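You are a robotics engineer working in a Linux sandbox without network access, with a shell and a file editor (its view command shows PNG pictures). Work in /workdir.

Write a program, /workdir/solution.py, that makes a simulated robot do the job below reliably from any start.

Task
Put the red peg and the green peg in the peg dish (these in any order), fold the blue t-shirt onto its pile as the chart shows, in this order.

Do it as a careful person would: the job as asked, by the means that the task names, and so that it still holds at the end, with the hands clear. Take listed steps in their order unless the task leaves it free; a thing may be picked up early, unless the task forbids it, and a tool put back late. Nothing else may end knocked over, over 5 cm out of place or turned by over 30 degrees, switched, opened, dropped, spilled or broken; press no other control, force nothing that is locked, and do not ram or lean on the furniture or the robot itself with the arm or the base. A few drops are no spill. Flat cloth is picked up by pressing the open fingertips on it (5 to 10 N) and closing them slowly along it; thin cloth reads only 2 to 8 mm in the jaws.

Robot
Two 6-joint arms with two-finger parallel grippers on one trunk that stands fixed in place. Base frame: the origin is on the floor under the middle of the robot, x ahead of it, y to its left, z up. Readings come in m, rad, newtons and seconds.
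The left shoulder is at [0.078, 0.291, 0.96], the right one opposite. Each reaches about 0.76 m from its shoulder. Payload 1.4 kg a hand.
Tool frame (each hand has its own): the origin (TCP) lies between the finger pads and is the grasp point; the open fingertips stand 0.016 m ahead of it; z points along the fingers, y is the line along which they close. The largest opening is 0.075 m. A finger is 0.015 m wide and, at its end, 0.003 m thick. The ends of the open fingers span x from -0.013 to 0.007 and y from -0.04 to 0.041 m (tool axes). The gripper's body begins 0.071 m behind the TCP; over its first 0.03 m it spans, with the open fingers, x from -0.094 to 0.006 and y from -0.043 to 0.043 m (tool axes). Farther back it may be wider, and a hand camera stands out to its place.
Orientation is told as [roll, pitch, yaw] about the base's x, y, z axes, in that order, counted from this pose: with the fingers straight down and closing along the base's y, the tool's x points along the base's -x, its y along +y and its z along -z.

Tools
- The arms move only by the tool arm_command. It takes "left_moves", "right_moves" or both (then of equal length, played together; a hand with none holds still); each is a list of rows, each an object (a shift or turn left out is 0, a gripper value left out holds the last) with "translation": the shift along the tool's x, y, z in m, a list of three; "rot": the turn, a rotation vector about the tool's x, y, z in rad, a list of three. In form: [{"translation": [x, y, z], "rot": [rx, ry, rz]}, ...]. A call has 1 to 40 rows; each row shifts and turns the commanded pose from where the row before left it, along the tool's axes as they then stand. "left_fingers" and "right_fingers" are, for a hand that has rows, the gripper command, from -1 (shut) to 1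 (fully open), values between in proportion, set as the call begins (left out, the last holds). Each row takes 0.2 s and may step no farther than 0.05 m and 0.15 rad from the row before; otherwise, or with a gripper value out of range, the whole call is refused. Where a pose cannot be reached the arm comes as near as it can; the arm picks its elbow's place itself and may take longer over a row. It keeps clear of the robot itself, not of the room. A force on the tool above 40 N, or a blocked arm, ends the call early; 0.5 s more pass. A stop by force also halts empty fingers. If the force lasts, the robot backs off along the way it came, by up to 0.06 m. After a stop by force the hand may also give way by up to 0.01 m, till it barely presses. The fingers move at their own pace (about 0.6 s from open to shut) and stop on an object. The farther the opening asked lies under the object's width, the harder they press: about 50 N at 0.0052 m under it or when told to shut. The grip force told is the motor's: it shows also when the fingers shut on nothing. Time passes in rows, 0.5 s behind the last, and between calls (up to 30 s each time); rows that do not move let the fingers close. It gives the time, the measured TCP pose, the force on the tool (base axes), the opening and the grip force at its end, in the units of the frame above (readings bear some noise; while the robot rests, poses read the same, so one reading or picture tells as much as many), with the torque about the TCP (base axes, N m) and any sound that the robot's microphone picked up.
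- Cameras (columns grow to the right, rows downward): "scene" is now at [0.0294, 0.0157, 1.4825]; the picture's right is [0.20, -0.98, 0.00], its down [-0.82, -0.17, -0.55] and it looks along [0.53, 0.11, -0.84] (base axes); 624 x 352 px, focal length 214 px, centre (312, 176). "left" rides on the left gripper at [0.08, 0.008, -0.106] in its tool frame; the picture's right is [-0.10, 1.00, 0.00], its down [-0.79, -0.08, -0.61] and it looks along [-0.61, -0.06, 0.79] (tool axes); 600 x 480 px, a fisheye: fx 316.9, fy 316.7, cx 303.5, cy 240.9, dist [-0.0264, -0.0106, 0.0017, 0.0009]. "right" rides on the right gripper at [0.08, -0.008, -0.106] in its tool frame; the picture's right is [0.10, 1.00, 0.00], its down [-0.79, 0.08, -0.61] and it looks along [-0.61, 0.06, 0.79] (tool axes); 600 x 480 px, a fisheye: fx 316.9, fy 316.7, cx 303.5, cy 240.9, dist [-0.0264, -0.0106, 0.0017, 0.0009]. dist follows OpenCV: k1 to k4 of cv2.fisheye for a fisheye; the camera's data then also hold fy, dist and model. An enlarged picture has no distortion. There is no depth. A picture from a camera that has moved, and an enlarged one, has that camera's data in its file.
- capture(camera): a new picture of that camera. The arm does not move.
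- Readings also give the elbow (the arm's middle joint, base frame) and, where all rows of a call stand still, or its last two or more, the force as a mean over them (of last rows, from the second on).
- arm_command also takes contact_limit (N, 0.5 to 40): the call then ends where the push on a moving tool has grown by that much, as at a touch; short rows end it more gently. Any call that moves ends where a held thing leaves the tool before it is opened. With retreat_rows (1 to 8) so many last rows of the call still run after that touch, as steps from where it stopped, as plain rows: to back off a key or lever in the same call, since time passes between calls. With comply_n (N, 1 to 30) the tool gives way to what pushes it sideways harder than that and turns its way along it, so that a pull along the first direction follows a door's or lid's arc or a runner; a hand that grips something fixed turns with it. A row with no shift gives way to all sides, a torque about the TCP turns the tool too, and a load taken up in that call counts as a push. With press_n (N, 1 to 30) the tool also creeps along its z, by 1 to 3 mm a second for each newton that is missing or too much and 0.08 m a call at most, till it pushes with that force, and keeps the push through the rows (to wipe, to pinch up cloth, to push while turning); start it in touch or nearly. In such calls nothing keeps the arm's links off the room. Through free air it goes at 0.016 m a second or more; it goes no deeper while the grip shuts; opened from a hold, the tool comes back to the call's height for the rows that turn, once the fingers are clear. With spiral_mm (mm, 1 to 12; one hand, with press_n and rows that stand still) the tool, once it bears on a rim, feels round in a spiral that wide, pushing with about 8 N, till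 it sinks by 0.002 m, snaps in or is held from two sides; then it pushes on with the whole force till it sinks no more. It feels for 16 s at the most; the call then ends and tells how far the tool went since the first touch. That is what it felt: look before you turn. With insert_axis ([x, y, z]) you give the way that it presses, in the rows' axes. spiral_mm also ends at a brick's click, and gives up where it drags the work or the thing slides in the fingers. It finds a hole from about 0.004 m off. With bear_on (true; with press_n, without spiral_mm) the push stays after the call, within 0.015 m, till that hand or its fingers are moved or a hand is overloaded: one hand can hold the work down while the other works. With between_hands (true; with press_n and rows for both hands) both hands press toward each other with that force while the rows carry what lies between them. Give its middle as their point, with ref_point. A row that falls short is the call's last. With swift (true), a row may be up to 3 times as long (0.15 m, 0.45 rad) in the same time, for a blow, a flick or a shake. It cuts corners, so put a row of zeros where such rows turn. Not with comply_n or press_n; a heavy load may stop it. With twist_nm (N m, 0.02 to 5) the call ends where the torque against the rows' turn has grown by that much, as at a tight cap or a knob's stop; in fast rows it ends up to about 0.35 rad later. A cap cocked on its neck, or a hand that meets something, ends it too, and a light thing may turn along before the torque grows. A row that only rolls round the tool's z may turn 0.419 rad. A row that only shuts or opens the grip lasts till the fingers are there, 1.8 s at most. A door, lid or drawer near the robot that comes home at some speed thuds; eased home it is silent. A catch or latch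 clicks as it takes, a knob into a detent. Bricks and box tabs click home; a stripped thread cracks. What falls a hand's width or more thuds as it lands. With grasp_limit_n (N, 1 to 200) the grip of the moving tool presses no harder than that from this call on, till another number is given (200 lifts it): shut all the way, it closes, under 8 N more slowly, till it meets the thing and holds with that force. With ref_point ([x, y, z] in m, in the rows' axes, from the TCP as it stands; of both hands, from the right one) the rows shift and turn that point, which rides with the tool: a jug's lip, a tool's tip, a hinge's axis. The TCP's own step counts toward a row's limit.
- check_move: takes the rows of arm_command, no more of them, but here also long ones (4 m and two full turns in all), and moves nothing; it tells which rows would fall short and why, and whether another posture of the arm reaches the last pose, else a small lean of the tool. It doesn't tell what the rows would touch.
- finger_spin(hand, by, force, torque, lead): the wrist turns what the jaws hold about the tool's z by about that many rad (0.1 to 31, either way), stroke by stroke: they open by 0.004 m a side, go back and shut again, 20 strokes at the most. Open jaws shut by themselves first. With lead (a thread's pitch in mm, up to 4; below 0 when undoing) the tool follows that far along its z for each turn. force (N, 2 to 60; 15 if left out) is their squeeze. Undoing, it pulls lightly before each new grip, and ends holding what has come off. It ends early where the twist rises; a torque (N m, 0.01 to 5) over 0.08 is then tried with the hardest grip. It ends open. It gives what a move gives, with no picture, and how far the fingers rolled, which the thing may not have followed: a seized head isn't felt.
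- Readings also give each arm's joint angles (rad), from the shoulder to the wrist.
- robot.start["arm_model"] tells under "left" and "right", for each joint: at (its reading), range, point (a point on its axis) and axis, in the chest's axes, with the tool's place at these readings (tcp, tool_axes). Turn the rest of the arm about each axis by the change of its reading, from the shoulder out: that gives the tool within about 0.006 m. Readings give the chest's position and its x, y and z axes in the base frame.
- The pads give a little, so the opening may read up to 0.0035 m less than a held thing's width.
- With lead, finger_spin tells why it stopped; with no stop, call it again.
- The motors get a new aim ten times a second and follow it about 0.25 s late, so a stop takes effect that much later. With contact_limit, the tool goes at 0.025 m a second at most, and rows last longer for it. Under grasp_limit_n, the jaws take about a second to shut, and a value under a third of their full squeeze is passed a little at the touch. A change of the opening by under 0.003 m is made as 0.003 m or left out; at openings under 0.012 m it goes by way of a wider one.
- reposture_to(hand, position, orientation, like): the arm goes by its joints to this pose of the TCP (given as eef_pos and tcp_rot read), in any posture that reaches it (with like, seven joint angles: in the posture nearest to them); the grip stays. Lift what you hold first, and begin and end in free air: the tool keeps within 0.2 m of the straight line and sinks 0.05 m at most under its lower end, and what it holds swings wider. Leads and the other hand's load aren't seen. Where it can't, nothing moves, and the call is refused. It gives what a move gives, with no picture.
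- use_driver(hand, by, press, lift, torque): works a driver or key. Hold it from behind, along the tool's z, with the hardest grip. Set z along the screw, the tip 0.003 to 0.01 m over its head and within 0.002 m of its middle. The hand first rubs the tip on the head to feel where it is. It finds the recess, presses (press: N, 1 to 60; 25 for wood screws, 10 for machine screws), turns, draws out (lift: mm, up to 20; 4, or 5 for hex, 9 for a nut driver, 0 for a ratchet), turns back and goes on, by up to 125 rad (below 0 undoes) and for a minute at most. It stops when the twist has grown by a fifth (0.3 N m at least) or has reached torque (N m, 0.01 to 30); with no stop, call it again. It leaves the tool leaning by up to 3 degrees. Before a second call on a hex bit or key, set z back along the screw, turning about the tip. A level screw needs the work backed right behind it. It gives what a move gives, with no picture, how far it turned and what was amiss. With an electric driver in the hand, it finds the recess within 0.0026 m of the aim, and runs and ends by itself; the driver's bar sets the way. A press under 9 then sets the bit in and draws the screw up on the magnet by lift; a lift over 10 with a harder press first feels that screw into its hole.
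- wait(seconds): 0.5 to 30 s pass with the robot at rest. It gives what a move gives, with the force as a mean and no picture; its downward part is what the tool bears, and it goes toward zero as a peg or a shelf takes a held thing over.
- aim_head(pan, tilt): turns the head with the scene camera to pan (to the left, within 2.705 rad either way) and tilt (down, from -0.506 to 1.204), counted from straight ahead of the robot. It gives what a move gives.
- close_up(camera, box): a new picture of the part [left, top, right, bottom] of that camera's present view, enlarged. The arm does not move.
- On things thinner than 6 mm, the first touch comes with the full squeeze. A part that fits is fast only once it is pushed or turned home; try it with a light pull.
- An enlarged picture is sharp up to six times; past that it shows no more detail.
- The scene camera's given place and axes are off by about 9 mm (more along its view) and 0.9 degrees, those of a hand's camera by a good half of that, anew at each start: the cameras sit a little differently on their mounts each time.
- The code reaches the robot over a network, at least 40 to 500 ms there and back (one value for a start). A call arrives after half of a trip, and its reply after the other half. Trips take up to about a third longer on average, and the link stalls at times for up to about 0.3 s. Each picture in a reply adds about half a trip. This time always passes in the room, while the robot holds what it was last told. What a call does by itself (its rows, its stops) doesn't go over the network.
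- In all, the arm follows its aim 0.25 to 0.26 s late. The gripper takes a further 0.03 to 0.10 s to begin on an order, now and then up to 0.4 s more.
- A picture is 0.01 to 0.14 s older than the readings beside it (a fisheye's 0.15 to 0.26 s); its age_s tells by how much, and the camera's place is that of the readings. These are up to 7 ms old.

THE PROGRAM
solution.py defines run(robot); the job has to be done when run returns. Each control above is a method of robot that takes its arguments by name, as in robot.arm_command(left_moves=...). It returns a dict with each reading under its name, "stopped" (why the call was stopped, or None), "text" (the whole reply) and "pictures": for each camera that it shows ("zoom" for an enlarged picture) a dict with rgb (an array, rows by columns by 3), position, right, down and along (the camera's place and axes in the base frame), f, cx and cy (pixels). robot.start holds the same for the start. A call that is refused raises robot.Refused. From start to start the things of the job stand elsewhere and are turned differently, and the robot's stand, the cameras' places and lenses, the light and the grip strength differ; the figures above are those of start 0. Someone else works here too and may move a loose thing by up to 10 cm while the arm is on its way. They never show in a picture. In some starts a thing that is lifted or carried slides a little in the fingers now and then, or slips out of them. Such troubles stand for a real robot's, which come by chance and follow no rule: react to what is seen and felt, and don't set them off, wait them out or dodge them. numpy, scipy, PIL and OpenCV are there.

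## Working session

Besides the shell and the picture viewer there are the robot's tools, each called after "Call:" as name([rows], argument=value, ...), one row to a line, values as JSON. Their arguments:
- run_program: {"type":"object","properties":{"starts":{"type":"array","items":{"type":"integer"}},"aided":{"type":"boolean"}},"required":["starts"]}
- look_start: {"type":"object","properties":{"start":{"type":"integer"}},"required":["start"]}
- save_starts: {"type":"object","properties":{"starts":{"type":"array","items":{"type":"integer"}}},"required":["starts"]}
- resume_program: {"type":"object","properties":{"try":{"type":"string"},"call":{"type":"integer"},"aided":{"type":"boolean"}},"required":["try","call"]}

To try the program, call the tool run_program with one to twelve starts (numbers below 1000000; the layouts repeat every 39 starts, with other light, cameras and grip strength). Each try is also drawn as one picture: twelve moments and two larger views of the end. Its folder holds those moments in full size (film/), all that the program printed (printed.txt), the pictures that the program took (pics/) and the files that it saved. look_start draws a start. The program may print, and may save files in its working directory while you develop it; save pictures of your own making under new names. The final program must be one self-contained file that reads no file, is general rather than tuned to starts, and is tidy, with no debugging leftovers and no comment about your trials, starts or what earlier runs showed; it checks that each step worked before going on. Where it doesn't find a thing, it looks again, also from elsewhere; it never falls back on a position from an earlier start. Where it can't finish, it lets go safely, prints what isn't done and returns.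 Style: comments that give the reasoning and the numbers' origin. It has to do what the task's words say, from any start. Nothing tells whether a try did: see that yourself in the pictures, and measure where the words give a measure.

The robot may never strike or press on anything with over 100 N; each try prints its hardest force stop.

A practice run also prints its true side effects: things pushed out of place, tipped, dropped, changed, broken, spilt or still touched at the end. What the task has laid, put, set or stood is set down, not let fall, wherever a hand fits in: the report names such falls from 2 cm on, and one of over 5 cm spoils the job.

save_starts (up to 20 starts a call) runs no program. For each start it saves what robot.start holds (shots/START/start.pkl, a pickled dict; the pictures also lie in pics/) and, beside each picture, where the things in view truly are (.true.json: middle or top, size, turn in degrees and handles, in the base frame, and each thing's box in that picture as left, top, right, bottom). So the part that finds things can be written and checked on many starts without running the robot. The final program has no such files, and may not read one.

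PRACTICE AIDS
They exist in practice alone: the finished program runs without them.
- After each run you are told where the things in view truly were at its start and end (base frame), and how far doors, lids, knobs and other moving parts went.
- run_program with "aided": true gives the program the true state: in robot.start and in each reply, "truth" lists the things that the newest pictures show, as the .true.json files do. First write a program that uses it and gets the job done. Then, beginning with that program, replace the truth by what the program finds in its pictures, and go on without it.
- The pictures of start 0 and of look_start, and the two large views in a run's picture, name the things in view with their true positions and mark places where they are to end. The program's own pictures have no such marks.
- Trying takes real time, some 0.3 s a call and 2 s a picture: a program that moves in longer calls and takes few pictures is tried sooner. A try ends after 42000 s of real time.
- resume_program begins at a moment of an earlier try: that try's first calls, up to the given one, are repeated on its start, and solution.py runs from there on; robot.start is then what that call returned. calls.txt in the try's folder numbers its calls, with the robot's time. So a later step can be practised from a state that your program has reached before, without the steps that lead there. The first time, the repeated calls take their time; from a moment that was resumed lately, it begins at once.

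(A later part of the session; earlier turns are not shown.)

```bash
cd /workdir; cat p/e_arms.py p/f_pegs.py
```

```text
# ---------------------------------------------------------------- the robot
# Each joint trails its command by LAG_BIAS +- LAG_FRICTION (rad), by the way it last turned.
LAG_BIAS = np.array([0.0, 0.003, -0.005, 0.004, -0.001, 0.0])
LAG_FRICTION = np.array([0.004, 0.012, 0.011, 0.008, 0.006, 0.006])
PARK = np.array([inverse(hand, np.array([0.16, 0.47 * SIDE[hand], 1.04]),
                         tool_axes(1.05 * SIDE[hand], 0.2)) for hand in BOTH])


class Body:
    """Arms and cameras: plays joint paths as rows, and takes pictures."""

    def __init__(self, robot):
        self.robot, self.reading, self.room = robot, robot.start, Room()
        self.aim = self.joints()              # what the arms were last told
        self.mounts = ([], [])                # measured errors of the hand cameras' places
        self.offsets = ([np.zeros(2)], [np.zeros(2)])   # where a hand found things, less where the head did
        self.pinched = [DOWN, DOWN]           # tool axes in which the held cloth lies untwisted
        for hand in BOTH:
            self._correct_mount(hand, View(robot.start['pictures'][HANDS[hand]]))

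    def pose(self, hand):
        turn = Rotation.from_euler('xyz', self.reading[HANDS[hand] + '_tcp_rot'])
        return np.array(self.reading[HANDS[hand] + '_eef_pos']), turn.as_matrix() @ DOWN

    def joints(self):
        return np.array([inverse(hand, *self.pose(hand)) for hand in BOTH])

    def tip(self, hand):
        tcp, axes = self.pose(hand)
        return tcp + TIP * axes[:, 2]

    def opening(self, hand):
        return self.reading[HANDS[hand] + '_gripper_width']

    def force(self, hand):
        return np.array(self.reading[HANDS[hand] + '_contact_force'])

    def _send(self, path, hands, opening, **options):
        call = {}
        for hand in hands:
            tcp, axes, _ = forward(hand, np.vstack([self.aim[hand], path[:, hand]]))
            back = np.swapaxes(axes[:-1], 1, 2)
            shifts = (back @ np.diff(tcp, axis=0)[..., None])[..., 0]
            turns = Rotation.from_matrix(back @ axes[1:]).as_rotvec()
            call[HANDS[hand] + '_moves'] = [{'translation': shift, 'rot': turn} for shift, turn
                                            in zip(shifts.tolist(), turns.tolist())]
            if opening is not None:
                call[HANDS[hand] + '_fingers'] = float(2 * opening / FULL_OPENING - 1)
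        self.reading = self.robot.arm_command(**call, **options)
        # After a stop the robot counts on from where the arms are.
        done = not self.reading['stopped']
        self.aim[hands] = (path[-1] if done else self.joints())[hands]
        for hand in [hand for hand in hands if f'{HANDS[hand]} hand out of reach' in self.reading['text']]:
            self._settle(hand)
            done = False
        return done

    def _settle(self, hand):
        """Make the present pose the commanded one, which is unknown after rows that fell short."""
        self.aim[hand], name = self.joints()[hand], HANDS[hand]
        with contextlib.suppress(self.robot.Refused):
            self.reading = self.robot.reposture_to(hand=name, position=self.reading[name + '_eef_pos'],
                                                   orientation=self.reading[name + '_tcp_rot'])

    def play(self, path, hands, speed=0.24, opening=None, **options):
        """Follow a joint path from where the arms are, at one speed or one for each of its legs.

        False if a stop ended it.
        """
        hands, path = list(hands), np.array(path)
        path[1:] += LAG_BIAS + LAG_FRICTION * np.tanh(np.diff(path, axis=0) / 0.008)
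        path[0] = self.aim
        knots = np.arange(len(path))
        fine = np.linspace(0, knots[-1], 8 * knots[-1] + 1)

        def along(where):
            return np.apply_along_axis(lambda q: np.interp(where, knots, q), 0, path)

        tcp, axes, _ = forward(np.array(hands), along(fine)[:, hands])
        # A row lasts 0.2 s, and may shift 0.05 m and turn 0.15 rad, or three times that if swift.
        swift = np.max(speed) > 0.245
        shift = length(np.diff(tcp, axis=0)) / (0.2 * np.repeat(speed * np.ones(knots[-1]), 8)[:, None])
        turn = length(np.diff(axes, axis=0).reshape(len(fine) - 1, -1, 9)) / np.sqrt(2)
        rows = np.r_[0, np.cumsum(np.maximum(shift, turn / (0.3 if swift else 0.14)).max(1) + 1e-6)]
        path = along(np.interp(np.linspace(0, rows[-1], int(rows[-1]) + 2)[1:], rows, fine))
        if swift:
            options['swift'] = True
        return all(self._send(path[k:k + 40], hands, opening, **options)
                   for k in range(0, len(path), 40))

    def fingers(self, hands, opening, **options):
        """Open or shut the jaws. Rows that creep by a hair take less time than one that stands still."""
        self._send(self.aim + 0.0004 * np.array([1, -1, 0])[:, None, None], list(hands), opening, **options)

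    def lead(self, tracks, twist=0.1, turns=None, **options):
        """Lead the TCPs through {hand: points}; twist tells how firmly they keep their axes."""
        path, fault = plan_carry(self.room, self.joints(), tracks, turns, twist)
        note('lead fault', fault)  #dev
        return self.play(path, tracks, **options)

    def press(self, targets, force, opening=None):
        """Bring the TCPs down to {hand: point} and push on what is there with about that force.

        The soft arm is commanded past the point; where the surface proves to be lower than
        reckoned, the force falls short and the push is renewed from where the hand has got to.
        """
        tracks = {hand: point + np.outer([0.025, 0.012, 0], UP) for hand, point in targets.items()}
        path, fault = plan_carry(self.room, self.joints(), tracks, twist=0.1)
        note('press fault', fault)  #dev
        hands, speed = list(targets), [0.2, 0.1, 0.04, 0.05]        # a faster touch is a knock
        for _ in range(3):
            pushed = [pressing(hand, path[-1, hand], force) for hand in BOTH]
            self.play([*path, pushed], hands, speed, opening)
            hands = [hand for hand in hands if not 0.75 * force < self.force(hand)[2] < force + 6]
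            if not hands:
                break
            path, speed = self.joints()[None], 0.05

    def transit(self, goals, speed=0.45, **options):
        """Go to joint goals {hand: q} through free air."""
        path, fault = plan_transit(self.room, self.joints(), goals)
        note('transit fault', fault)  #dev
        if fault > 2 * MARGIN:
            raise Trouble('no free way for the arms')
        return self.play(path, goals, speed, **options)

    def park(self, hands=BOTH, **options):
        """Take the hands out of the scene camera's view."""
        away = {hand: PARK[hand] for hand in hands if np.abs(self.aim[hand] - PARK[hand]).max() > 0.1}
        if away:
            self.transit(away, **options)

    def scene(self, region=None):
        """A picture from the head, enlarged to some points on the table if they are given."""
        if region is None:
            self.wide = View(self.robot.capture(camera='scene')['pictures']['scene'])
            return self.wide
        pixels, size = self.wide.pixels(at_height(region, TABLE)), self.wide.rgb.shape[1::-1]
        box = np.clip([pixels.min(0), pixels.max(0)], 0, size).astype(int)
        return View(self.robot.close_up(camera='scene', box=box.ravel().tolist())['pictures']['zoom'])

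    def hand_view(self, hand):
        """A picture from a hand, in which places compare well with that hand's readings."""
        picture = self.robot.capture(camera=HANDS[hand])['pictures'][HANDS[hand]]
        return self._correct_mount(hand, View(picture))

    def _correct_mount(self, hand, view):
        """Shift the camera so that it sees the two fingertips where they are."""
        tcp, axes = self.pose(hand)
        dark = (view.light < np.log(75)) & ~view.blue
        labels = cv2.connectedComponents(cv2.medianBlur(dark.astype(np.uint8), 5))[1]
        column, row = view.pixels(tcp - 0.08 * axes[:, 2]).astype(int)
        gripper = dark & (labels == np.bincount(labels[row - 30:row, column - 40:column + 40].ravel(),
                                                dark[row - 30:row, column - 40:column + 40].ravel()).argmax())
        view.hidden = cv2.dilate((gripper | (view.light < np.log(16))).astype(np.uint8), np.ones((9, 9))) > 0
        half = self.opening(hand) / 2 + 0.0015
        tips = tcp + np.array([[0.005, -half, TIP], [0.005, half, TIP]]) @ axes.T
        expected, seen = view.pixels(tips), []
        for column, row in expected.astype(int):
            rows, columns = np.nonzero(gripper[row - 45:row + 40, column - 35:column + 35])
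            if len(rows) and 0 < rows.min() and np.count_nonzero(rows < rows.min() + 8) < 90:
                seen.append([column - 35 + columns[rows < rows.min() + 3].mean(), row - 45 + rows.min()])
        if half > 0.018 and len(seen) == 2 and length(np.diff(seen - expected, axis=0)[0]) < 16:
            rays = view.rays(seen)
            off_ray = np.eye(3) - rays[:, :, None] * rays[:, None, :]
            self.mounts[hand].append(axes.T @ np.linalg.solve(
                off_ray.sum(0) + 0.02 * np.eye(3), np.einsum('kij,kj', off_ray, tips - view.position)))
            note('mount', hand, self.mounts[hand][-1] * 1000)  #dev
        if self.mounts[hand]:
            view.position += axes @ np.median(self.mounts[hand], 0)
        return view


def shifted(hand, q, by):
    """The joints for the pose of q moved by a vector."""
    tcp, axes, _ = forward(hand, q)
    return inverse(hand, tcp + by, axes)


# ---------------------------------------------------------------- the table and the pegs
PEG_HEIGHT, DISH_FLOOR, DISH_RIM, PILE_TOP = 0.016, TABLE + 0.004, TABLE + 0.03, TABLE + 0.042


class Table:
    """Where things are, as the head camera last saw them with the arms parked."""

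    def __init__(self, body):
        self.body = body
        body.park()
        body.robot.aim_head(pan=0.0, tilt=1.0)
        self.depth = self.chart = self.pile = None
        self.survey()

    def survey(self):
        self.body.park()
        view = self.view = self.body.scene()
        cloths, self.dish = find_cloths(view), find_dish(view)
        if not cloths or self.dish is None:
            raise Trouble('the shirt or the dish is not in sight')
        room, things = self.body.room, np.any(cloths + [self.dish], 0)
        if self.depth is None:
            self.depth = find_front(view, things)
            self.chart = find_chart(view, things, self.depth)
            room.put('chart', self.chart, TABLE + 0.27)
        self.shirt = cloths[0]
        self.pile = hull(cloths[-1]) if len(cloths) > 1 else np.zeros(MAP_SHAPE, bool)
        room.put('pile', self.pile, PILE_TOP)
        room.put('dish', self.dish & ~grown(self.dish, -0.006), DISH_RIM)

    def free_ground(self):
        """Map of the distance to the nearest thing or edge."""
        return np.minimum(distance_to(self.shirt | self.pile | self.dish | self.chart), self.depth)


def find_peg(view, colour, allowed):
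    """Middle and direction of the peg of that colour within a map region, or None."""
    mask, vivid, light = view.on_level(TABLE + PEG_HEIGHT / 2, getattr(view, colour), view.vivid, view.light)
    found = parts(grown(grown(mask & allowed, 0.006), -0.006), 0.0003)
    for part in sorted(found, key=lambda part: -np.percentile(vivid[part], 90)):
        middle, size, _ = rectangle(part)
        on_table = np.percentile(light[grown(part, 0.03) & ~part], 75) > np.log(120)
        if size[0] < 0.045 and size[1] < 0.11 and on_table:
            return middle, bearing(np.linalg.eigh(np.cov(MAP_POINTS[part].T))[1][:, 1])
    return None


def peg_route(room, peg, goals, max_tilt):
    """The best hand, and its grips on a peg and at one of some goals (point, direction, slack).

    Both grips have nearly the same tilt, so that the peg comes down level.
    """
    best = (np.inf, None)
    for hand in BOTH:
        cost, q = grips(room, hand, at_height(peg[0], TABLE), peg[1] + np.pi / 2, 0.25, max_tilt)
        for point, direction, slack in goals if len(q) else []:
            cost_to, q_to = grips(room, hand, point, direction + np.pi / 2, slack, max_tilt)
            tilt, tilt_to = (forward(hand, a)[1][:, 2, 0] for a in (q, q_to))
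            total = cost[:, None] + cost_to + np.where(np.abs(tilt[:, None] - tilt_to) < 0.14, 0, np.inf)
            if total.size and total.min() < best[0]:
                i, j = np.unravel_index(np.argmin(total), total.shape)
                best = (total.min(), (hand, q[i], q_to[j]))
    return best[1]


def peg_goals(table, colour):
    """Places for a peg in the dish, and free spots on the way there for a change of hands."""
    middle, _, turn = rectangle(table.dish)
    other = find_peg(table.view, 'green' if colour == 'red' else 'red', grown(table.dish, -0.01))
    # The pegs lie side by side, 0.022 m to either side of the dish's middle.
    ways = turn + np.pi / 2 * np.arange(4)
    if other is not None:
        ways = [min(other[1] + np.pi * np.arange(2),
                    key=lambda way: across(heading(way)) @ (other[0] - middle))]
    free = MAP_POINTS[(table.free_ground() > 0.06) & (MAP_POINTS[..., 0] > 0.24)][::41]
    spots = free[np.argsort(length(free - [0.3, 0.05]))[:40:4]]
    return ([(at_height(middle + 0.022 * across(heading(way)), DISH_FLOOR), way, 0.5) for way in ways],
            [(at_height(spot, TABLE), 0.0, np.pi / 2) for spot in spots])


def carry_peg(body, table, colour, peg):
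    """One try to bring a peg into the dish, or else to where the other hand reaches it."""
    in_dish, on_the_way = peg_goals(table, colour)
    # Look from close by, since the peg may have been moved and the head camera is 0.02 m off.
    for _ in range(3):
        for max_tilt, direct in itertools.product((0.5, 0.75), (True, False)):
            goals = in_dish if direct else [g for g in on_the_way if length(g[0][:2] - peg[0]) > 0.15]
            if route := peg_route(body.room, peg, goals, max_tilt):
                break
        else:
            raise Trouble(f'the {colour} peg is out of reach')
        hand, grip, goal = route
        body.park([1 - hand])
        body.transit({hand: shifted(hand, grip, 0.06 * UP)}, opening=FULL_OPENING)
        planned, peg = peg, find_peg(body.hand_view(hand), colour, length(MAP_POINTS - peg[0]) < 0.15)
        note('peg', colour, planned, 'hand', hand, 'dish', bool(direct), 'seen', peg)  #dev
        if peg is None:
            return
        if length(peg[0] - planned[0]) < 0.025 and abs(wrap(peg[1] - planned[1], np.pi)) < 0.2:
            break
    low = forward(hand, grip)[0] + at_height(peg[0] - planned[0], 0.0)
    body.press({hand: low}, 5.0, opening=0.042)
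    body.fingers([hand], 0.0, grasp_limit_n=25)
    held = 0.008 < body.opening(hand) < 0.024
    if not (body.lead({hand: [low + 0.06 * UP]}, opening=None if held else 0.042) and held
            and body.transit({hand: shifted(hand, goal, 0.06 * UP)}, speed=0.24)):
        return
    low = forward(hand, goal)[0]
    if direct:
        dish = find_dish(body.hand_view(hand))
        note('dish', rectangle(table.dish)[0], dish is not None and rectangle(dish))  #dev
        if dish is not None and rectangle(dish)[1][0] > 0.1:
            low[:2] += rectangle(dish)[0] - rectangle(table.dish)[0]
            body.room.put('dish', dish & ~grown(dish, -0.006), DISH_RIM)
    body.press({hand: low}, 4.0)
    body.fingers([hand], 0.032, grasp_limit_n=200)
    body.lead({hand: [low + 0.06 * UP]})


def put_pegs(body, table):
    for _ in range(10):
        reach = (table.depth > 0) & (length(MAP_POINTS) < 0.9) & ~table.chart & ~table.pile
        pegs = {colour: find_peg(table.view, colour, reach) for colour in ('red', 'green')}
        loose = [colour for colour, peg in pegs.items()
                 if peg is None or sample(distance_to(table.dish), peg[0]) > -0.008]
        if not loose:
            return
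        found = [colour for colour in loose if pegs[colour]]
        if not found:
            raise Trouble(f'the {loose[0]} peg is not in sight')
        carry_peg(body, table, found[0], pegs[found[0]])
        table.survey()
    raise Trouble('the pegs are not in the dish')
```

```bash
cd /workdir; cat p/f_push.py p/g_cloth.py
```

```text
# ---------------------------------------------------------------- sliding the pile and the dish
PUSH_GAP = 0.035        # the fingers come down this far from a side, which covers the head camera's error
MAX_SLANT = 0.6
# All pushes that are considered: the side, the slant off its normal, the way, and the turn on it.
WAYS, SIDES, SLANTS, TURNS = (a.ravel() for a in np.meshgrid(
    np.geomspace(0.008, 0.18, 12), np.arange(4) * np.pi / 2, np.linspace(-MAX_SLANT, MAX_SLANT, 7), np.linspace(-3, 3, 5),
    indexing='ij'))
TURNS = TURNS * WAYS


class Box:
    """The pile or the dish: where it stands, where it was found, and how it is slid."""

    def __init__(self, body, name, colour_map, region, angle, top):
        self.body, self.name, self.colour_map, self.top = body, name, colour_map, top
        self.middle, self.angle, self.size = MAP_POINTS[region].mean(0), angle, rectangle(region)[1][::-1]
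        self.shortfall = {}                 # by how much pushes fell short, for each hand and side
        self.locate()
        self.home, self.size = (self.middle, self.angle), self.seen_size

    def locate(self):
        """The box stands where both its outline cast on the table and that cast on its top are."""
        view = self.body.scene(self.middle + 0.27 * heading(np.arange(8) * np.pi / 4))
        seen = self.colour_map(view, TABLE) & self.colour_map(view, self.top)
        cores = parts(grown(seen & (length(MAP_POINTS - self.middle) < 0.22), -0.035), 0.0005)
        if not cores:
            raise Trouble(f'the {self.name} is not in sight')
        core = min(cores, key=lambda part: length(MAP_POINTS[part].mean(0) - self.middle))
        self.map = grown(core, 0.05) & seen
        self.middle, up, wide, long = box_of(self.map, heading(self.angle))
        self.angle, self.seen_size = bearing(up), np.array([long, wide])
        self.body.room.put(self.name, self.map, self.top)
        note(self.name, self.middle, np.degrees(self.angle), self.seen_size); slabs(self.body)  #dev

    def from_home(self, middle, angle):
        return length(middle - self.home[0]) + self.size[0] / 2 * np.abs(wrap(angle - self.home[1]))

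    def _contacts(self):
        """Where each push meets its side, and whether that is possible.

        Friction under a sliding box acts at its corners, so a force whose line passes the middle
        at d bends its way by d / (half diagonal)^2 for each metre. Two fingertips carry the
        force anywhere between them.
        """
        inward, across_side = heading(self.angle + SIDES), np.abs(np.sin(SIDES)) > 0.5
        deep, wide = self.size[1 * across_side] / 2, self.size[1 * ~across_side] / 2
        wanted = -((deep ** 2 + wide ** 2) * TURNS / WAYS + deep * np.sin(SLANTS)) / np.cos(SLANTS)
        aside = np.clip(wanted, 0.055 - wide, wide - 0.055)
        return aside[:, None] * across(inward) - deep[:, None] * inward, np.abs(wanted - aside) < 0.03

    def _pose(self, k, contact):
        """The best hand, joints and opening with which push k begins, or None.

        The flat side of the fingers faces the box, or their slanting side if they lean well
        back. Where they lean sideways for reach they are brought together, so that the upper
        fingertip stays below the top of the lowest shirt.
        """
        inward = heading(self.angle + SIDES[k])
        lead, lean = (a.ravel() for a in np.meshgrid([-0.05, -0.2, 0.65, 0.8], np.linspace(-0.7, 0.7, 15)))
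        axes = tool_axes(bearing(inward) + np.pi * (lead < 0), lead)
        axes = Rotation.from_rotvec(np.outer(lean, at_height(inward, 0.0))).as_matrix() @ axes
        opening = np.minimum(FULL_OPENING, 0.012 / (np.abs(np.sin(lean)) + 1e-6))
        heights = TABLE + 0.006 + opening / 2 * np.abs(np.sin(lean))
        tips = np.stack([self.middle + contact - PUSH_GAP * inward, self._track(k, contact)[-1]])
        ends = np.stack([axes, turned(axes, TURNS[k])])
        tcp = at_height(tips, 0.0)[:, None] + np.outer(heights, UP) - TIP * ends[..., 2]
        q = inverse(BOTH[:, None, None], tcp, ends)
        spare = np.minimum(q - JOINT_MIN, JOINT_MAX - q).min((1, 3))
        cost = 2 * lean ** 2 + (lead + 0.2) ** 2 + 2 * np.maximum(0.2 - spare, 0)
        for hand, way in sorted(zip(*np.nonzero(spare > 0.02)), key=cost.__getitem__)[:6]:
            if self.body.room.clearance(forward(hand, q[hand, :, way])[2]).min() > MARGIN / 2:
                return hand, q[hand, 0, way], opening[way]
        return None

    def _track(self, k, contact):
        shares = np.linspace(0, 1, 5)
        ahead = heading(self.angle + SIDES[k] + SLANTS[k] + shares * TURNS[k] / 2)
        return self.middle + shares[:, None] * WAYS[k] * ahead + length(contact) * heading(bearing(contact) + shares * TURNS[k])

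    def _plan(self, cost, room_left):
        """The first of the two pushes that lower the cost most, or None if none is worth making.

        Two are needed to move the box along its sides, as its far end is out of reach.
        """
        contacts, possible = self._contacts()
        _, short, spots = np.unique(np.round(contacts / 0.03), True, True, axis=0)
        possible &= np.array([self._pose(k, contacts[k]) is not None for k in short])[spots.ravel()]
        pushes = np.flatnonzero(possible)
        effort = 0.004 + WAYS[pushes] * (0.02 + 0.05 * SLANTS[pushes] ** 2) + 0.01 * np.abs(TURNS[pushes])

        def after(middle, angle):
            return (middle + WAYS[pushes, None] * heading(angle + (SIDES + SLANTS + TURNS / 2)[pushes]),
                    angle + TURNS[pushes])

        middles, angles = after(self.middle, self.angle)
        once = cost(middles, angles)
        twice = np.min(cost(*after(middles[:, None], angles[:, None])) + effort, -1, initial=np.inf)
        total = effort + np.minimum(once, 0.92 * twice + 0.08 * once) + 3 * np.maximum(-room_left(middles), 0)
        for best in np.argsort(total)[:200]:
            if total[best] > cost(self.middle, self.angle) - 0.002:
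                break
            if pose := self._pose(pushes[best], contacts[pushes[best]]):
                return pushes[best], contacts[pushes[best]], *pose
        return None

    def slide(self, cost, free):
        """Push the box to where the cost of its middle and angle is least, and return that cost.

        free maps the distance to other things and to the table's edge.
        """
        body, spare = self.body, min(sample(free, self.middle), self.size[1] / 2 + 0.02)
        for _ in range(10):
            block = body.room.blocks.pop(self.name)
            plan = self._plan(cost, lambda middles: sample(free, middles) - spare)
            body.room.blocks[self.name] = block
            if not plan:
                break
            k, contact, hand, q, opening = plan
            inward, key = heading(self.angle + SIDES[k]), (hand, SIDES[k])
            track = self._track(k, contact)
            goal, self.angle = track[-1] - length(contact) * heading(bearing(contact) + TURNS[k]), self.angle + TURNS[k]
            note('push', 'side', round(SIDES[k] / np.pi * 2), 'slant', SLANTS[k], 'way', WAYS[k], 'turn', np.degrees(TURNS[k]), 'expect', goal, np.degrees(self.angle), 'hand', hand, 'opening', opening, 'short', self.shortfall.get(key))  #dev
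            body.transit({hand: shifted(hand, q, (self.top - TABLE + 0.04) * UP)}, opening=opening)
            del body.room.blocks[self.name]
            tcp, axes, _ = forward(hand, q)
            track = track - track[0] + (PUSH_GAP + self.shortfall.get(key, -0.004)) * inward
            back = track[-1] - 0.025 * inward
            tips = at_height([[0, 0], [0, 0], *track, back, back], 0.0)
            tips[[0, -1], 2] = 0.03, self.top - TABLE + 0.04
            turns = np.array([turned(axes, share * TURNS[k]) for share in (0, 0, 0, 0.25, 0.5, 0.75, 1, 1, 1)])
            track = tcp + TIP * axes[:, 2] + tips - TIP * turns[..., 2]
            body.lead({hand: track[:7]}, turns={hand: turns[:7]}, speed=[0.2, 0.1, 0.06] + [0.1] * 4)
            peek(body, [hand])  #dev
            body.lead({hand: track[7:]}, turns={hand: turns[7:]}, speed=[0.1, 0.2])
            body.room.put(self.name, self.map | (length(MAP_POINTS - goal) < self.size[0] / 2), self.top)
            body.park()
            self.middle = goal
            self.locate()
            self.shortfall[key] = np.clip(self.shortfall.get(key, -0.004) + (goal - self.middle) @ inward, -0.025, 0.03)
        return cost(self.middle, self.angle)


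# ---------------------------------------------------------------- handling cloth
PINCH_OPENING, PINCH_FORCE = 0.04, 6.0    # the ridge between the jaws is half the opening high
PINCH_TILT = 0.45                         # fingers that lean more slide over the cloth
HOVER = 0.07                              # fingertips pass over any fold at this height
LONGEST = 0.52                            # the shirt's diagonal: it hangs no lower than this


class Slip(Trouble):
    """The cloth was not caught, or has left the fingers."""


def within(cloth, tip, least=0.022):
    """The point nearest to a tip of the cloth at which both fingertips are on it."""
    inner = MAP_POINTS[grown(cloth, -0.014)]
    gaps = length(inner - tip)
    return inner[np.argmin(np.where(gaps > least, gaps, 1))]


def farthest(cloth, direction):
    """The tip of the cloth that reaches out the most in a direction."""
    border = outline(grown(grown(cloth, -0.006), 0.006))
    reach = border @ direction
    return border[reach > reach.max() - 0.004].mean(0)


def seen_shift(view, cloth, point, guess):
    """How far the cloth round a point lies, in a hand's view, from where a map has it."""
    near = CELL * np.stack(np.mgrid[-32:33, -32:33], -1)
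    around = point + guess + CELL * np.stack(np.mgrid[-50:51, -50:51], -1)
    shape = sample(cloth.astype(float), point + near)
    weight = np.exp(-(length(near) / 0.045) ** 2)
    blue = sample(cloth_map(view, TABLE + 0.003).astype(float), around)
    known = view.on_level(TABLE, ~view.hidden, points=around)[0]
    misfit = sum(cv2.matchTemplate(a.astype(np.float32), b.astype(np.float32), cv2.TM_CCORR)
                 for a, b in ((known * blue, weight * (1 - shape)), (known * (1 - blue), weight * shape)))
    shifts = CELL * np.stack(np.mgrid[-18:19, -18:19], -1)
    misfit = misfit / weight.sum() + 20 * length(shifts) ** 2       # along a straight edge, stay
    note('shift', guess + shifts.reshape(-1, 2)[np.argmin(misfit)], 'misfit', misfit.min())  #dev
    return guess + shifts.reshape(-1, 2)[np.argmin(misfit)]


def pinch(body, cloth, picks, opening=PINCH_OPENING, level=TABLE, spin=(0.0, 0.0), lean=0.0, force=PINCH_FORCE):
    """Pinch the cloth at {hand: (point, direction of the jaws' travel, slack of that)}.

    Returns the points of the map that the hands have truly come to.
    """
    guess = [np.median(offsets, 0) for offsets in body.offsets]
    options = {hand: grips(body.room, hand, at_height(point + guess[hand], level), closing, slack, PINCH_TILT, spin[hand], lean)
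               for hand, (point, closing, slack) in picks.items()}
    for hand in set(BOTH) - set(picks):
        options[hand] = (np.zeros(1), body.joints()[hand][None])
    poses = best_pair(options[LEFT], options[RIGHT])[1]
    if poses is None:
        raise Slip('the cloth is out of reach')
    body.transit({hand: shifted(hand, poses[hand], HOVER * UP) for hand in picks}, opening=opening)
    targets = {}
    for hand, (point, _, _) in picks.items():
        body.offsets[hand].append(seen_shift(body.hand_view(hand), cloth, point, guess[hand]))
        tcp, body.pinched[hand], _ = forward(hand, poses[hand])
        targets[hand] = tcp + at_height(body.offsets[hand][-1] - guess[hand], 0.0)
        note('pinch', hand, point, 'closing', np.degrees(bearing(body.pinched[hand][:, 1])), 'tilt', np.arccos(-body.pinched[hand][2, 2]))  #dev
    body.press(targets, force)
    body.fingers(picks, 0.0)
    peek(body, picks)  #dev
    check_hold(body, picks)
    return {hand: body.tip(hand)[:2] - body.offsets[hand][-1] for hand in picks}


def check_hold(body, hands):
    """Shut jaws read nothing, and one fold of the shirt 0.002 m."""
    if min(body.opening(hand) for hand in hands) < 0.001:
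        raise Slip('the cloth is not in the fingers')


def carry(body, tracks, turns=None, speed=0.35, twist=0.012):
    """Lead the held cloth through {hand: points}; the hands tilt as the height requires."""
    steps = len(next(iter(tracks.values())))
    fine = np.linspace(0, steps, 4 * steps + 1)[1:]
    for hand, track in tracks.items():
        knots = np.vstack([body.pose(hand)[0], track])
        tracks[hand] = np.stack([np.interp(fine, np.arange(steps + 1), a) for a in knots.T], -1)
    body.lead(tracks, twist, turns or {hand: body.pinched[hand] for hand in tracks}, speed=speed)
    check_hold(body, tracks)


def let_go(body, hands, opening=PINCH_OPENING):
    """Open the fingers and draw them out of the ridge."""
    body.fingers(hands, opening)
    body.lead({hand: [body.pose(hand)[0] + 0.05 * UP] for hand in hands})
    peek(body, hands)  #dev


def turned(axes, angle):
    return Rotation.from_rotvec(angle * UP).as_matrix() @ axes


def leaned(axes, way, angle):
    """Tool axes turned so that the wrist moves ahead along a level way, and the fingers trail."""
    return Rotation.from_rotvec(angle * at_height(across(unit(way[:2])), 0.0)).as_matrix() @ axes


def hanging_length(body, table, top):
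    """How far the cloth hangs down from a point, as the head sees it."""
    view = body.scene()
    drops = np.arange(0.2, top[2] - TABLE + 0.03, 0.005)
    pixels = view.pixels(top - drops[:, None, None] * UP + np.outer(np.linspace(-0.08, 0.08, 33), view.axes[0]))
    columns, rows = np.moveaxis(np.clip(pixels, 0, np.array(view.blue.shape[::-1]) - 1).astype(int), -1, 0)
    behind = sample(grown(table.pile, 0.02).astype(float), view.cast(pixels, TABLE)) > 0
    hung = drops[np.any(view.blue[rows, columns] & ~behind, 1)].max(initial=0.2)
    note('hung', hung)  #dev
    return hung


def holding(middle, along, spread, height):
    """Places of the two hands, some way apart along a level line that runs to the left."""
    return {hand: at_height(middle + SIDE[hand] * spread / 2 * along, height) for hand in BOTH}


def hang_out(body, middle, along, height, widest):
    """Lift the shirt by both hands and part them till it is taut. Returns how far apart they are."""
    starts = np.array([body.pose(hand)[0] for hand in BOTH])
    spread = length(starts[LEFT] - starts[RIGHT])
    turn = wrap(bearing(along) - bearing(starts[LEFT] - starts[RIGHT]))
    body.pinched = [turned(axes, turn) for axes in body.pinched]
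    goals, lifted = holding(middle, along, spread, height), max(starts[:, 2].max(), TABLE + 0.18)
    carry(body, {hand: [at_height(starts[hand], lifted), goals[hand]] for hand in BOTH}, speed=0.4)
    # Taut cloth holds the soft arms back by nearly half of a step.
    while (spread := length(body.pose(LEFT)[0] - body.pose(RIGHT)[0])) < widest - 0.01:
        step = min(0.04, widest - spread)
        carry(body, {hand: [goal] for hand, goal in holding(middle, along, spread + step, height).items()})
        gain = length(body.pose(LEFT)[0] - body.pose(RIGHT)[0]) - spread
        note('spread', spread, 'gain', gain, 'of', step)  #dev
        if gain < step - 0.013:
            return spread + gain - 0.015
    return spread
```

```bash
cd /workdir; cat p/h_fold.py
```

```text
# ---------------------------------------------------------------- spreading and folding the shirt
# The shirt is worked on lying sideways: "out" runs across it, away from the robot, "along" to the left.
HALF_BODY, SHIRT_LENGTH, HALF_SPAN = 0.15, 0.43, 0.245
FOLDED_WIDTH, FOLDED_LENGTH = 0.186, 0.222     # between the chart's size and that of the pile
HEM_HOLD, SLEEVE_HOLD = 0.127, 0.17            # how far from the middle line the fingertips hold a side


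class Stage:
    """The place on the table where the shirt is spread: within both hands' reach, and clear of things."""

    def __init__(self, table):
        x, y, turn = (a.ravel() for a in np.meshgrid(
            np.arange(0.25, 0.6, 0.01), np.arange(-0.36, 0.36, 0.015), np.arange(-1.0, 0.55, 0.1)))
        middle, out = np.stack([x, y], -1)[:, None], heading(turn)[:, None]

        def spots(outs, alongs):
            outs, alongs = (a.reshape(-1, 1) for a in np.meshgrid(outs, alongs))
            return middle + outs * out + alongs * across(out)

        def excess(values):
            return np.maximum(values, 0).max(1)

        covered = spots([-0.1, 0, 0.1, 0.2, 0.28], np.linspace(-0.23, 0.23, 5))
        cost = (3 * excess(0.025 - sample(distance_to(table.pile | table.chart), covered))
                + 3 * excess(0.01 - sample(table.depth, covered))
                + 2 * excess(0.02 - sample(distance_to(table.dish), covered))
                + 2 * excess(0.27 - spots([-0.11], [-0.18, 0.18])[..., 0]) + 0.02 * turn ** 2)
        for hand in BOTH:
            corners = np.hstack([spots([0.137], [0.197 * SIDE[hand]]), spots([0.18], [0.14 * SIDE[hand]])])
            beyond = excess(length(corners - WAIST[hand, :2]) - 0.48)
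            cost += 6 * beyond ** 2
        best = np.argmin(cost)
        self.middle, self.out, self.along = middle[best, 0], out[best, 0], across(out[best, 0])
        note('stage', self.middle, turn[best], 'cost', cost[best])  #dev

    def at(self, out, along=0.0):
        return self.middle + out * self.out + along * self.along


def find_shirt(body, table, near, height=0.003):
    """An enlarged picture round a point, and the map of the shirt that lies there."""
    view = body.scene(near + np.array([[-0.22, -0.36], [0.3, 0.36], [-0.22, 0.36], [0.3, -0.36]]))
    found = parts(cloth_map(view, TABLE + height) & ~grown(table.pile, 0.012), 0.004)
    if not found:
        raise Slip('the shirt is not where it was laid')
    return view, min(found, key=lambda part: length(MAP_POINTS[part] - near).min())


def trail(body, table, stage, hand):
    """Hang the shirt from one hand and draw its lowest end out on the table. Returns its length."""
    side, start = SIDE[hand], body.pose(hand)[0]
    carry(body, {hand: [at_height(start, max(start[2], TABLE + 0.2)),
                        at_height(stage.at(0.04, -0.08 * side), TABLE + LONGEST + 0.03)]}, speed=0.45)
    hung = hanging_length(body, table, body.tip(hand))
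    carry(body, {hand: [at_height(stage.at(0.04, -0.05 * side), TABLE + hung),
                        at_height(stage.at(0.0, 0.33 * side), TABLE + max(hung - 0.27, 0.1))]})
    return hung


def take_a_side(body, table, stage):
    """From any heap, get a hem corner into one hand and the sleeve of that side into the other.

    The lowest end of a hanging shirt is a corner, and the lowest end under a corner is the one
    across from it. Under that diagonal hangs the other sleeve, nearer to the hem corner's hand.
    Returns the hand that has the sleeve.
    """
    table.survey()
    cloth = find_shirt(body, table, MAP_POINTS[table.shirt].mean(0))[1]
    border, centre = outline(grown(grown(cloth, -0.008), 0.008)), MAP_POINTS[cloth].mean(0)
    reach = length(border[:, None] - WAIST[:, :2])
    best = np.argmax(length(border - centre) - 2 * np.maximum(reach.min(1) - 0.53, 0)
                     - 2 * np.maximum(0.03 - sample(table.depth, border), 0))
    hand = int(np.argmin(reach[best]))
    pinch(body, cloth, {hand: (within(cloth, border[best]), bearing(border[best] - centre), np.pi / 2)})
    for last in (False, False, True):
        hung = trail(body, table, stage, hand)
        cloth = find_shirt(body, table, stage.middle)[1]
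        tip = farthest(cloth, -SIDE[hand] * stage.along)
        pinch(body, cloth, {1 - hand: (within(cloth, tip), bearing(stage.out), 1.2)})
        if hung > 0.46 or last:
            break
        let_go(body, [hand])
        body.park([hand])
        hand = 1 - hand
    spread = hang_out(body, stage.at(0.2), stage.along, TABLE + 0.34, LONGEST)
    hung = hanging_length(body, table, (body.tip(LEFT) + body.tip(RIGHT)) / 2)
    stops = [holding(stage.at(out), stage.along, spread, TABLE + height)
             for out, height in ((0.18, hung), (-0.08, 0.08))]
    carry(body, {hand: [stop[hand] for stop in stops] for hand in BOTH})
    tip = farthest(find_shirt(body, table, stage.middle)[1], stage.out)
    hand = int(np.argmax([length(body.tip(hand)[:2] - tip) for hand in BOTH]))
    carry(body, {hand: [at_height(stage.at(-0.05, 0.16 * SIDE[hand]), TABLE + 0.05)]})
    body.fingers([hand], PINCH_OPENING)
    body.park([hand])
    cloth = find_shirt(body, table, stage.middle)[1]
    tip = farthest(cloth & (length(MAP_POINTS - tip) < 0.13), unit(stage.out + 0.6 * SIDE[hand] * stage.along))
    pinch(body, cloth, {hand: (within(cloth, tip), bearing(stage.out), np.pi / 2)})
    return hand


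def faces_robot(body):
    """Whether the head sees the print of the shirt that hangs between the hands."""
    view, shares = body.scene(), np.linspace(0, 1, 100)[:, None]
    line = body.tip(LEFT) + shares * (body.tip(RIGHT) - body.tip(LEFT))
    pixels = view.pixels(line - np.linspace(0.03, 0.27, 70)[:, None, None] * UP)
    columns, rows = np.moveaxis(np.clip(pixels, 0, np.array(view.blue.shape[::-1]) - 1).astype(int), -1, 0)
    note('print share', view.sun[rows, columns].mean())  #dev
    return view.sun[rows, columns].mean() > 0.003


def lay_out(body, table, stage, sleeve_hand, beyond):
    """Lay the shirt down toward the robot, held by one side; the face to the robot goes down.

    If that is the print, and it is known how far each hand holds it beyond the side seam, they
    also fold that side back over the shirt. Returns whether they did.
    """
    spread = hang_out(body, stage.at(0.255), stage.along, TABLE + 0.43, 0.38)
    look(body, 'hung')  #dev
    folding = beyond is not None and faces_robot(body)
    fold, tracks, alongs = -FOLDED_WIDTH / 2, {}, SIDE * spread / 2 - 0.025 * SIDE[sleeve_hand]
    for hand in BOTH:
        hold = HALF_BODY - 0.01 + beyond[hand] if beyond else SLEEVE_HOLD if hand == sleeve_hand else HEM_HOLD
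        # The hands run ahead of the cloth at first, so that its far tips are drawn out flat.
        way = [(0.255, 0.255 + hold), (0.23, 0.215 + hold), (-0.02, 0.07 + hold), (fold - 0.01, hold + fold + 0.01)]
        if not folding:
            way.append((fold - 0.02, 0.015))
        tracks[hand] = [at_height(stage.at(out, alongs[hand]), TABLE + TIP + height) for out, height in way]
    carry(body, tracks, speed=0.3)
    if folding:
        edge, out, seen = straight_side(find_shirt(body, table, stage.middle)[1], stage.out)
        note('far seam', (edge - stage.middle) @ stage.out, np.degrees(bearing(out) - bearing(stage.out)), 'seen', seen)  #dev
        if seen < 0.05 or (edge - stage.middle) @ stage.out < 0.07:
            edge, out = stage.at(0.137), stage.out
        spots = {}
        for hand in BOTH:
            tip = body.tip(hand)
            short = ((edge + np.median(body.offsets[hand], 0) - tip[:2]) @ out - FOLDED_WIDTH + beyond[hand]
                     - NEAR_LOOP[int(hand == sleeve_hand)])
            spots[hand], tracks[hand] = tip[:2] + short * out, [at_height(tip[:2] + 0.8 * short * out, TABLE + 0.05)]
            note('near fold', hand, 'beyond', beyond[hand], 'short', short, 'edge', (edge - stage.middle) @ out)  #dev
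        carry(body, tracks, speed=0.15)
        carry(body, {hand: [at_height(spot, TABLE + TIP + 0.012)] for hand, spot in spots.items()}, speed=0.15)
        look(body, 'down')  #dev
    let_go(body, BOTH)
    body.park()
    return folding


def far_corners(cloth, out, sleeve_hand):
    """Picks for the far hem corner and the top of the far sleeve, or None if they do not show."""
    up = SIDE[sleeve_hand] * across(out)
    hem = within(cloth, farthest(cloth, unit(out - 0.8 * up)) + 0.015 * up, 0.0)
    sleeve = within(cloth, farthest(cloth, unit(out + 0.4 * up)) - 0.03 * out + 0.02 * up, 0.012)
    note('corners apart', length(hem - sleeve), 'area', area(cloth))  #dev
    if not (area(cloth) > 0.06 and 0.24 < length(hem - sleeve) < 0.42):
        return None
    return {1 - sleeve_hand: (within(cloth, hem + 0.01 * up, 0.0), bearing(up), 0.7), sleeve_hand: (sleeve, bearing(out), np.pi / 2)}


class Spread:
    """The shirt as it lies with its near side folded in, measured from that fold and the hem."""

    def __init__(self, cloth, stage, sleeve_hand):
        fold, near, straight = straight_side(cloth, -stage.out)
        self.cloth, self.out, self.sleeve_hand = cloth, -near, sleeve_hand
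        self.up = SIDE[sleeve_hand] * across(self.out)
        hem, down, _ = straight_side(cloth, -self.up)
        self.origin = fold + ((hem - fold) @ self.up) * self.up
        out, up = ((MAP_POINTS[cloth] - self.origin) @ axis for axis in (self.out, self.up))
        widths = [out[np.abs(up - place) < CELL].max(initial=0) for place in (0.03, 0.2)]
        self.neat = (abs(up.max() - SHIRT_LENGTH) < 0.04 and out.max() - widths[1] > 0.03
                     and all(abs(width - HALF_BODY - FOLDED_WIDTH / 2) < 0.035 for width in widths))
        note('spread: area', area(cloth), 'length', up.max(), 'span', out.max(), 'widths', np.array(widths), 'straight', straight, 'neat', self.neat, 'hem skew', np.degrees(np.arcsin(down @ self.out)))  #dev


def fold_far_side(body, shirt):
    corner = farthest(shirt.cloth, unit(shirt.out - shirt.up))
    tip = farthest(shirt.cloth, shirt.out)
    picks = {1 - shirt.sleeve_hand: (corner + 0.022 * shirt.up - HEM_INSET * shirt.out, bearing(shirt.out), 0.4),
             shirt.sleeve_hand: (within(shirt.cloth, tip, 0.02), bearing(shirt.up), 1.0)}
    tracks, turns = {}, {}
    for hand, point in pinch(body, shirt.cloth, picks).items():
        way = 2 * ((point - shirt.origin) @ shirt.out - FOLDED_WIDTH) - LOOP[int(hand == shirt.sleeve_hand)]
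        note('far way', hand, way)  #dev
        start, rise = body.tip(hand)[:2], np.clip(0.35 * way, 0.04, 0.1)
        turns[hand] = leaned(body.pinched[hand], -shirt.out, FLAP_LEAN)
        tracks[hand] = [at_height(start - share * way * shirt.out, TABLE + 0.005 + low * 0.012 + high * rise) - TIP * turns[hand][:, 2]
                        for share, low, high in ((0.04, 0, 0.5), (0.16, 0, 0.9), (0.4, 0, 1), (0.7, 0.3, 0.95), (0.92, 0.7, 0.5), (1, 1, 0))]
    carry(body, tracks, turns, speed=0.2, twist=0.03)
    look(body, 'down')  #dev
    let_go(body, BOTH)
    body.park()


def fold_in_half(body, cloth, up, hem, collar):
    """Hang the strip up by its shoulders, lay it down from the hem on, and half way turn back.

    That leaves the collar on top, over the hem at the given point and pointing the given way.
    """
    middle, up, wide, long = box_of(cloth, up)
    note('strip', wide, long, np.array([np.ptp((MAP_POINTS[cloth] - middle)[np.abs((MAP_POINTS[cloth] - middle) @ up - a) < CELL] @ across(up)) for a in (-0.18, -0.09, 0, 0.09, 0.17)]))  #dev
    turn, points, picks = wrap(bearing(-collar) - bearing(up)), MAP_POINTS[cloth] - middle, {}
    chest = points[np.abs(points @ up - (long / 2 - 0.05)) < 0.012] @ across(up)
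    for hand, edge in zip(BOTH, np.percentile(chest, [1, 99])):
        aside = edge + SIDE[hand] * SHOULDER_IN
        top = np.max(points[np.abs(points @ across(up) - aside) < CELL] @ up)
        picks[hand] = (middle + aside * across(up) + (top - SHOULDER_DOWN) * up, bearing(up) - SIDE[hand] * 0.7, 0.3)
    points = pinch(body, cloth, picks, SHOULDER_OPENING, spin=SIDE * turn)
    hung = np.mean([(point - middle) @ up for point in points.values()]) + long / 2 - 0.015
    starts = np.array([body.tip(hand)[:2] for hand in BOTH])
    spread, first = length(starts[LEFT] - starts[RIGHT]) + 0.005, starts.mean(0)
    note('shoulders', spread, 'hung', hung)  #dev

    def lead(way, speed):
        """Rows of middle, height of the fingertips, share of the turn, and trailing lean."""
        knots = np.linspace(0, len(way), 4 * len(way) + 1)[1:]
        x, y, height, share, lean = (np.interp(knots, np.arange(len(way) + 1), a) for a in np.transpose([lead.last, *way]))
        lead.last, tracks, turns = way[-1], {}, {}
        for hand in BOTH:
            turns[hand] = np.array([leaned(turned(body.pinched[hand], k * turn), collar, a) for k, a in zip(share, lean)])
            spot = np.stack([x, y], -1) - SIDE[hand] * spread / 2 * across(heading(bearing(up) + share * turn))
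            tracks[hand] = at_height(spot + np.outer(share, np.median(body.offsets[hand], 0)), TABLE + height) - TIP * turns[hand][..., 2]
        body.lead(tracks, 0.02, turns, speed=speed)
        check_hold(body, BOTH)

    lead.last = (*first, 0.005, 0, 0)
    lead([(*first - 0.02 * up, 0.09, 0, 0), (*first - 0.14 * up, 0.26, 0.1, 0), (*first - 0.25 * up, hung + 0.02, 0.4, 0),
          (*hem + 0.04 * collar, hung + 0.03, 1, 0)], 0.24)
    look(body, 'strip hung'); peek(body, BOTH)  #dev
    half = hung / 2 + 0.01
    lead([(*hem + 0.02 * collar, hung - 0.01, 1, 0), (*hem - (half + 0.03) * collar, hung - half + 0.01, 1, 0)], 0.2)
    look(body, 'half down'); peek(body, BOTH)  #dev
    lead([(*hem - 0.12 * collar, 0.13, 1, 0.3 * HALF_LEAN), (*hem - 0.045 * collar, 0.07, 1, 0.8 * HALF_LEAN), (*hem - NECK_END * collar, 0.03, 1, HALF_LEAN)], 0.2)
    look(body, 'down'); peek(body, BOTH)  #dev
    body.fingers(BOTH, 0.025)
    body.lead({hand: [body.pose(hand)[0] + at_height(0.03 * collar, 0.02), body.pose(hand)[0] + at_height(0.04 * collar, 0.06)] for hand in BOTH}, 0.02)
    peek(body, BOTH)  #dev
    body.park()


def find_print(view, z, region):
    """Where the sun of a face-up shirt is, and the direction from the waves under it to the collar."""
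    yellow, blue, light = view.on_level(z, view.sun, view.blue, view.light)
    suns = parts(grown(yellow & region, -0.004), 0.0002)
    if not suns:
        return None
    sun = MAP_POINTS[suns[0]].mean(0)
    white = ~blue & ~yellow & (light > np.log(110)) & (np.abs(length(MAP_POINTS - sun) - 0.07) < 0.022)
    waves = MAP_POINTS[white & grown(cloth_map(view, z), -0.006)]
    return (sun, unit(sun - waves.mean(0))) if len(waves) > 30 else None


# A folded shirt that is drawn by the middle of a side follows like a trailer with its axle this far behind.
TOW_BAR = 0.15


def tow_path(table, start, start_way, end, end_way):
    """Places and directions of a grip that tows the shirt to the pile, on a cubic curve of its axle."""
    first, last = (a.reshape(-1, 1, 1) for a in np.meshgrid(*[np.geomspace(0.008, 0.4, 12)] * 2))
    t = (0.5 - 0.5 * np.cos(np.linspace(0, np.pi, 160)))[:, None]
    a, d = start - TOW_BAR * start_way, end - TOW_BAR * end_way
    b, c = a + first * start_way, d - last * end_way
    axle = (1 - t) ** 3 * a + 3 * t * (1 - t) * ((1 - t) * b + t * c) + t ** 3 * d
    way = unit((1 - t) ** 2 * (b - a) + 2 * t * (1 - t) * (c - b) + t ** 2 * (d - c))
    grip, middle, turning = axle + TOW_BAR * way, axle + TOW_BAR / 2 * way, length(np.diff(way, axis=1))
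    to_pile = sample(distance_to(table.pile), middle)
    faults = np.max([length(grip - WAIST[RIGHT, :2]) - max(0.55, length(end - WAIST[RIGHT, :2])), 0.26 - grip[..., 0],
                     0.06 - sample(table.depth, middle),
                     0.14 - sample(distance_to(table.dish | table.chart), middle)], 0)
    cost = (np.sum(turning * (1 + 2 * (to_pile[:, 1:] < 0.11)), 1) + 30 * np.maximum(faults, 0).max(1)
            + 100 * np.maximum(faults, 0).mean(1))
    best = np.argmin(cost)
    travel = np.r_[0, np.cumsum(length(np.diff(grip[best], axis=0)))]
    keep = np.searchsorted(travel, np.linspace(0, travel[-1] - 1e-9, int(travel[-1] / 0.03) + 2))
    note('tow cost', cost[best], 'fault', faults[best].max(), 'travel', travel[-1], 'tangents', first[best, 0, 0], last[best, 0, 0])  #dev
    return grip[best, keep], np.unwrap(bearing(way[best]))[keep]


def tow(body, hand, points, angles, heights):
    """Draw the held shirt along, turning the hand with it."""
    axes = np.array([turned(body.pinched[hand], angle - angles[0]) for angle in angles])
    body.lead({hand: at_height(points, heights) - TIP * axes[..., 2]}, 0.03, {hand: axes}, speed=0.15)
    check_hold(body, [hand])


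def put_on_pile(body, table, near, up):
    """Draw the folded shirt by its right side up onto the pile."""
    around = grown(table.pile, 0.04)
    view = body.scene(MAP_POINTS[around][::50])
    sun, collar = find_print(view, PILE_TOP - 0.003, around)
    collar = box_of(cloth_map(view, PILE_TOP - 0.012) & around, collar)[1]
    for _ in range(4):
        cloth = find_shirt(body, table, near, 0.015)[1]
        middle, up, wide, long = box_of(cloth, up)
        note('package', middle, np.degrees(bearing(up)), wide, long, 'fill', area(cloth) / wide / long)  #dev
        start = middle - (wide / 2 - SIDE_INSET) * across(up)
        end = sun + 0.008 * collar - (wide / 2 - SIDE_INSET - SIDE_SHORT) * across(collar)
        points, angles = tow_path(table, start, -across(up), end, -across(collar))
        reach = length(points[:, None] - WAIST[:, :2])
        hand = RIGHT if reach[0, RIGHT] < max(0.54, reach[0, LEFT]) else LEFT
        if hand == LEFT:
            stop = np.argmax((reach[:, LEFT] > 0.56) | (reach[:, RIGHT] < 0.47) | (sample(distance_to(table.pile), points) < 0.06))
            points, angles = points[:stop + 1], angles[:stop + 1]
        spin = SIDE[hand] * (angles[-1] - angles[0] - np.diff(bearing(points[[0, -1]] - WAIST[hand, :2]))[0])
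        shift = np.zeros(2)
        if hand == RIGHT:
            # The hand looks at the pile from where it will let go, since its error changes with the posture.
            pose = grips(body.room, hand, at_height(end, PILE_TOP + 0.08), angles[-1], 0.0, 0.7, -spin)[1][0]
            body.transit({hand: pose}, opening=SIDE_OPENING)
            seen = find_print(body.hand_view(hand), PILE_TOP - 0.003, around)
            shift = seen[0] - sun if seen else np.median(body.offsets[hand], 0)
            note('pile shift', shift, 'sun', sun, np.degrees(bearing(collar)))  #dev
        pinch(body, cloth, {hand: (start, angles[0], 0.2)}, SIDE_OPENING, spin=(spin, spin), lean=SIDE_LEAN, force=SIDE_FORCE)
        note('side reads', body.opening(hand))  #dev
        to_pile = sample(distance_to(table.pile), points)
        heights = np.interp(np.minimum.accumulate(to_pile), [0.01, 0.1], [PILE_TOP + TOW_HIGH, TABLE + 0.03])
        heights[-2:] = np.array([0.028, 0.012]) + (PILE_TOP if hand == RIGHT else TABLE)
        points = points + np.linspace(body.offsets[hand][-1], shift if hand == RIGHT else body.offsets[hand][-1], len(points))
        body.room.blocks.pop('pile')
        split = int(np.argmax(to_pile < 0.0)) if hand == RIGHT else 0  #dev
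        if split:  #dev
            tow(body, hand, points[:split], angles[:split], heights[:split]); look(body, 'towing'); body.pinched[hand] = turned(body.pinched[hand], angles[split] - angles[0])  #dev
        tow(body, hand, points[split:], angles[split:], heights[split:])
        look(body, 'towed'); peek(body, [hand])  #dev
        let_go(body, [hand], SIDE_OPENING)
        body.room.put('pile', table.pile, PILE_TOP + 0.03 * (hand == RIGHT))
        body.park()
        if hand == RIGHT:
            return
        up, near = heading(angles[-1] + np.pi / 2), points[-1]


def fold_shirt(body, table):
    stage, sleeve_hand = Stage(table), None
    sleeve_hand = globals().get('KNOWN')  #dev
    for _ in range(ROUNDS):
        try:
            picks = None
            if sleeve_hand is not None:
                cloth = find_shirt(body, table, stage.middle)[1]
                picks = far_corners(cloth, stage.out, sleeve_hand)
            if picks:
                seam, out, _ = straight_side(cloth, stage.out)
                beyond = {hand: np.clip((point - seam) @ out, -0.03, 0.06) for hand, point in pinch(body, cloth, picks).items()}
            else:
                sleeve_hand, beyond = take_a_side(body, table, stage), None
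            if not lay_out(body, table, stage, sleeve_hand, beyond):
                continue
            shirt = Spread(find_shirt(body, table, stage.middle, 0.005)[1], stage, sleeve_hand)
            if shirt.neat or GO_ON:
                fold_far_side(body, shirt)
                hem, collar = np.array(HEM_AT), heading(COLLAR)
                fold_in_half(body, find_shirt(body, table, stage.middle, 0.01)[1], shirt.up, hem, collar)
                put_on_pile(body, table, hem - 0.1 * collar, collar)
                body.scene(MAP_POINTS[grown(table.pile, 0.06)][::50])
                return
        except Slip as slip:
            note('SLIP', slip)  #dev
            held = [hand for hand in BOTH if 0.001 < body.opening(hand) < 0.03 and body.tip(hand)[2] > TABLE + 0.03]
            if held:
                carry(body, {hand: [at_height(stage.at(0.1, 0.08 * SIDE[hand]), max(body.tip(hand)[2], TABLE + 0.1)),
                                    at_height(stage.at(0.0, 0.15 * SIDE[hand]), TABLE + 0.06)] for hand in held})
            let_go(body, BOTH)
            body.park()
    raise Trouble('the shirt is not folded')
```

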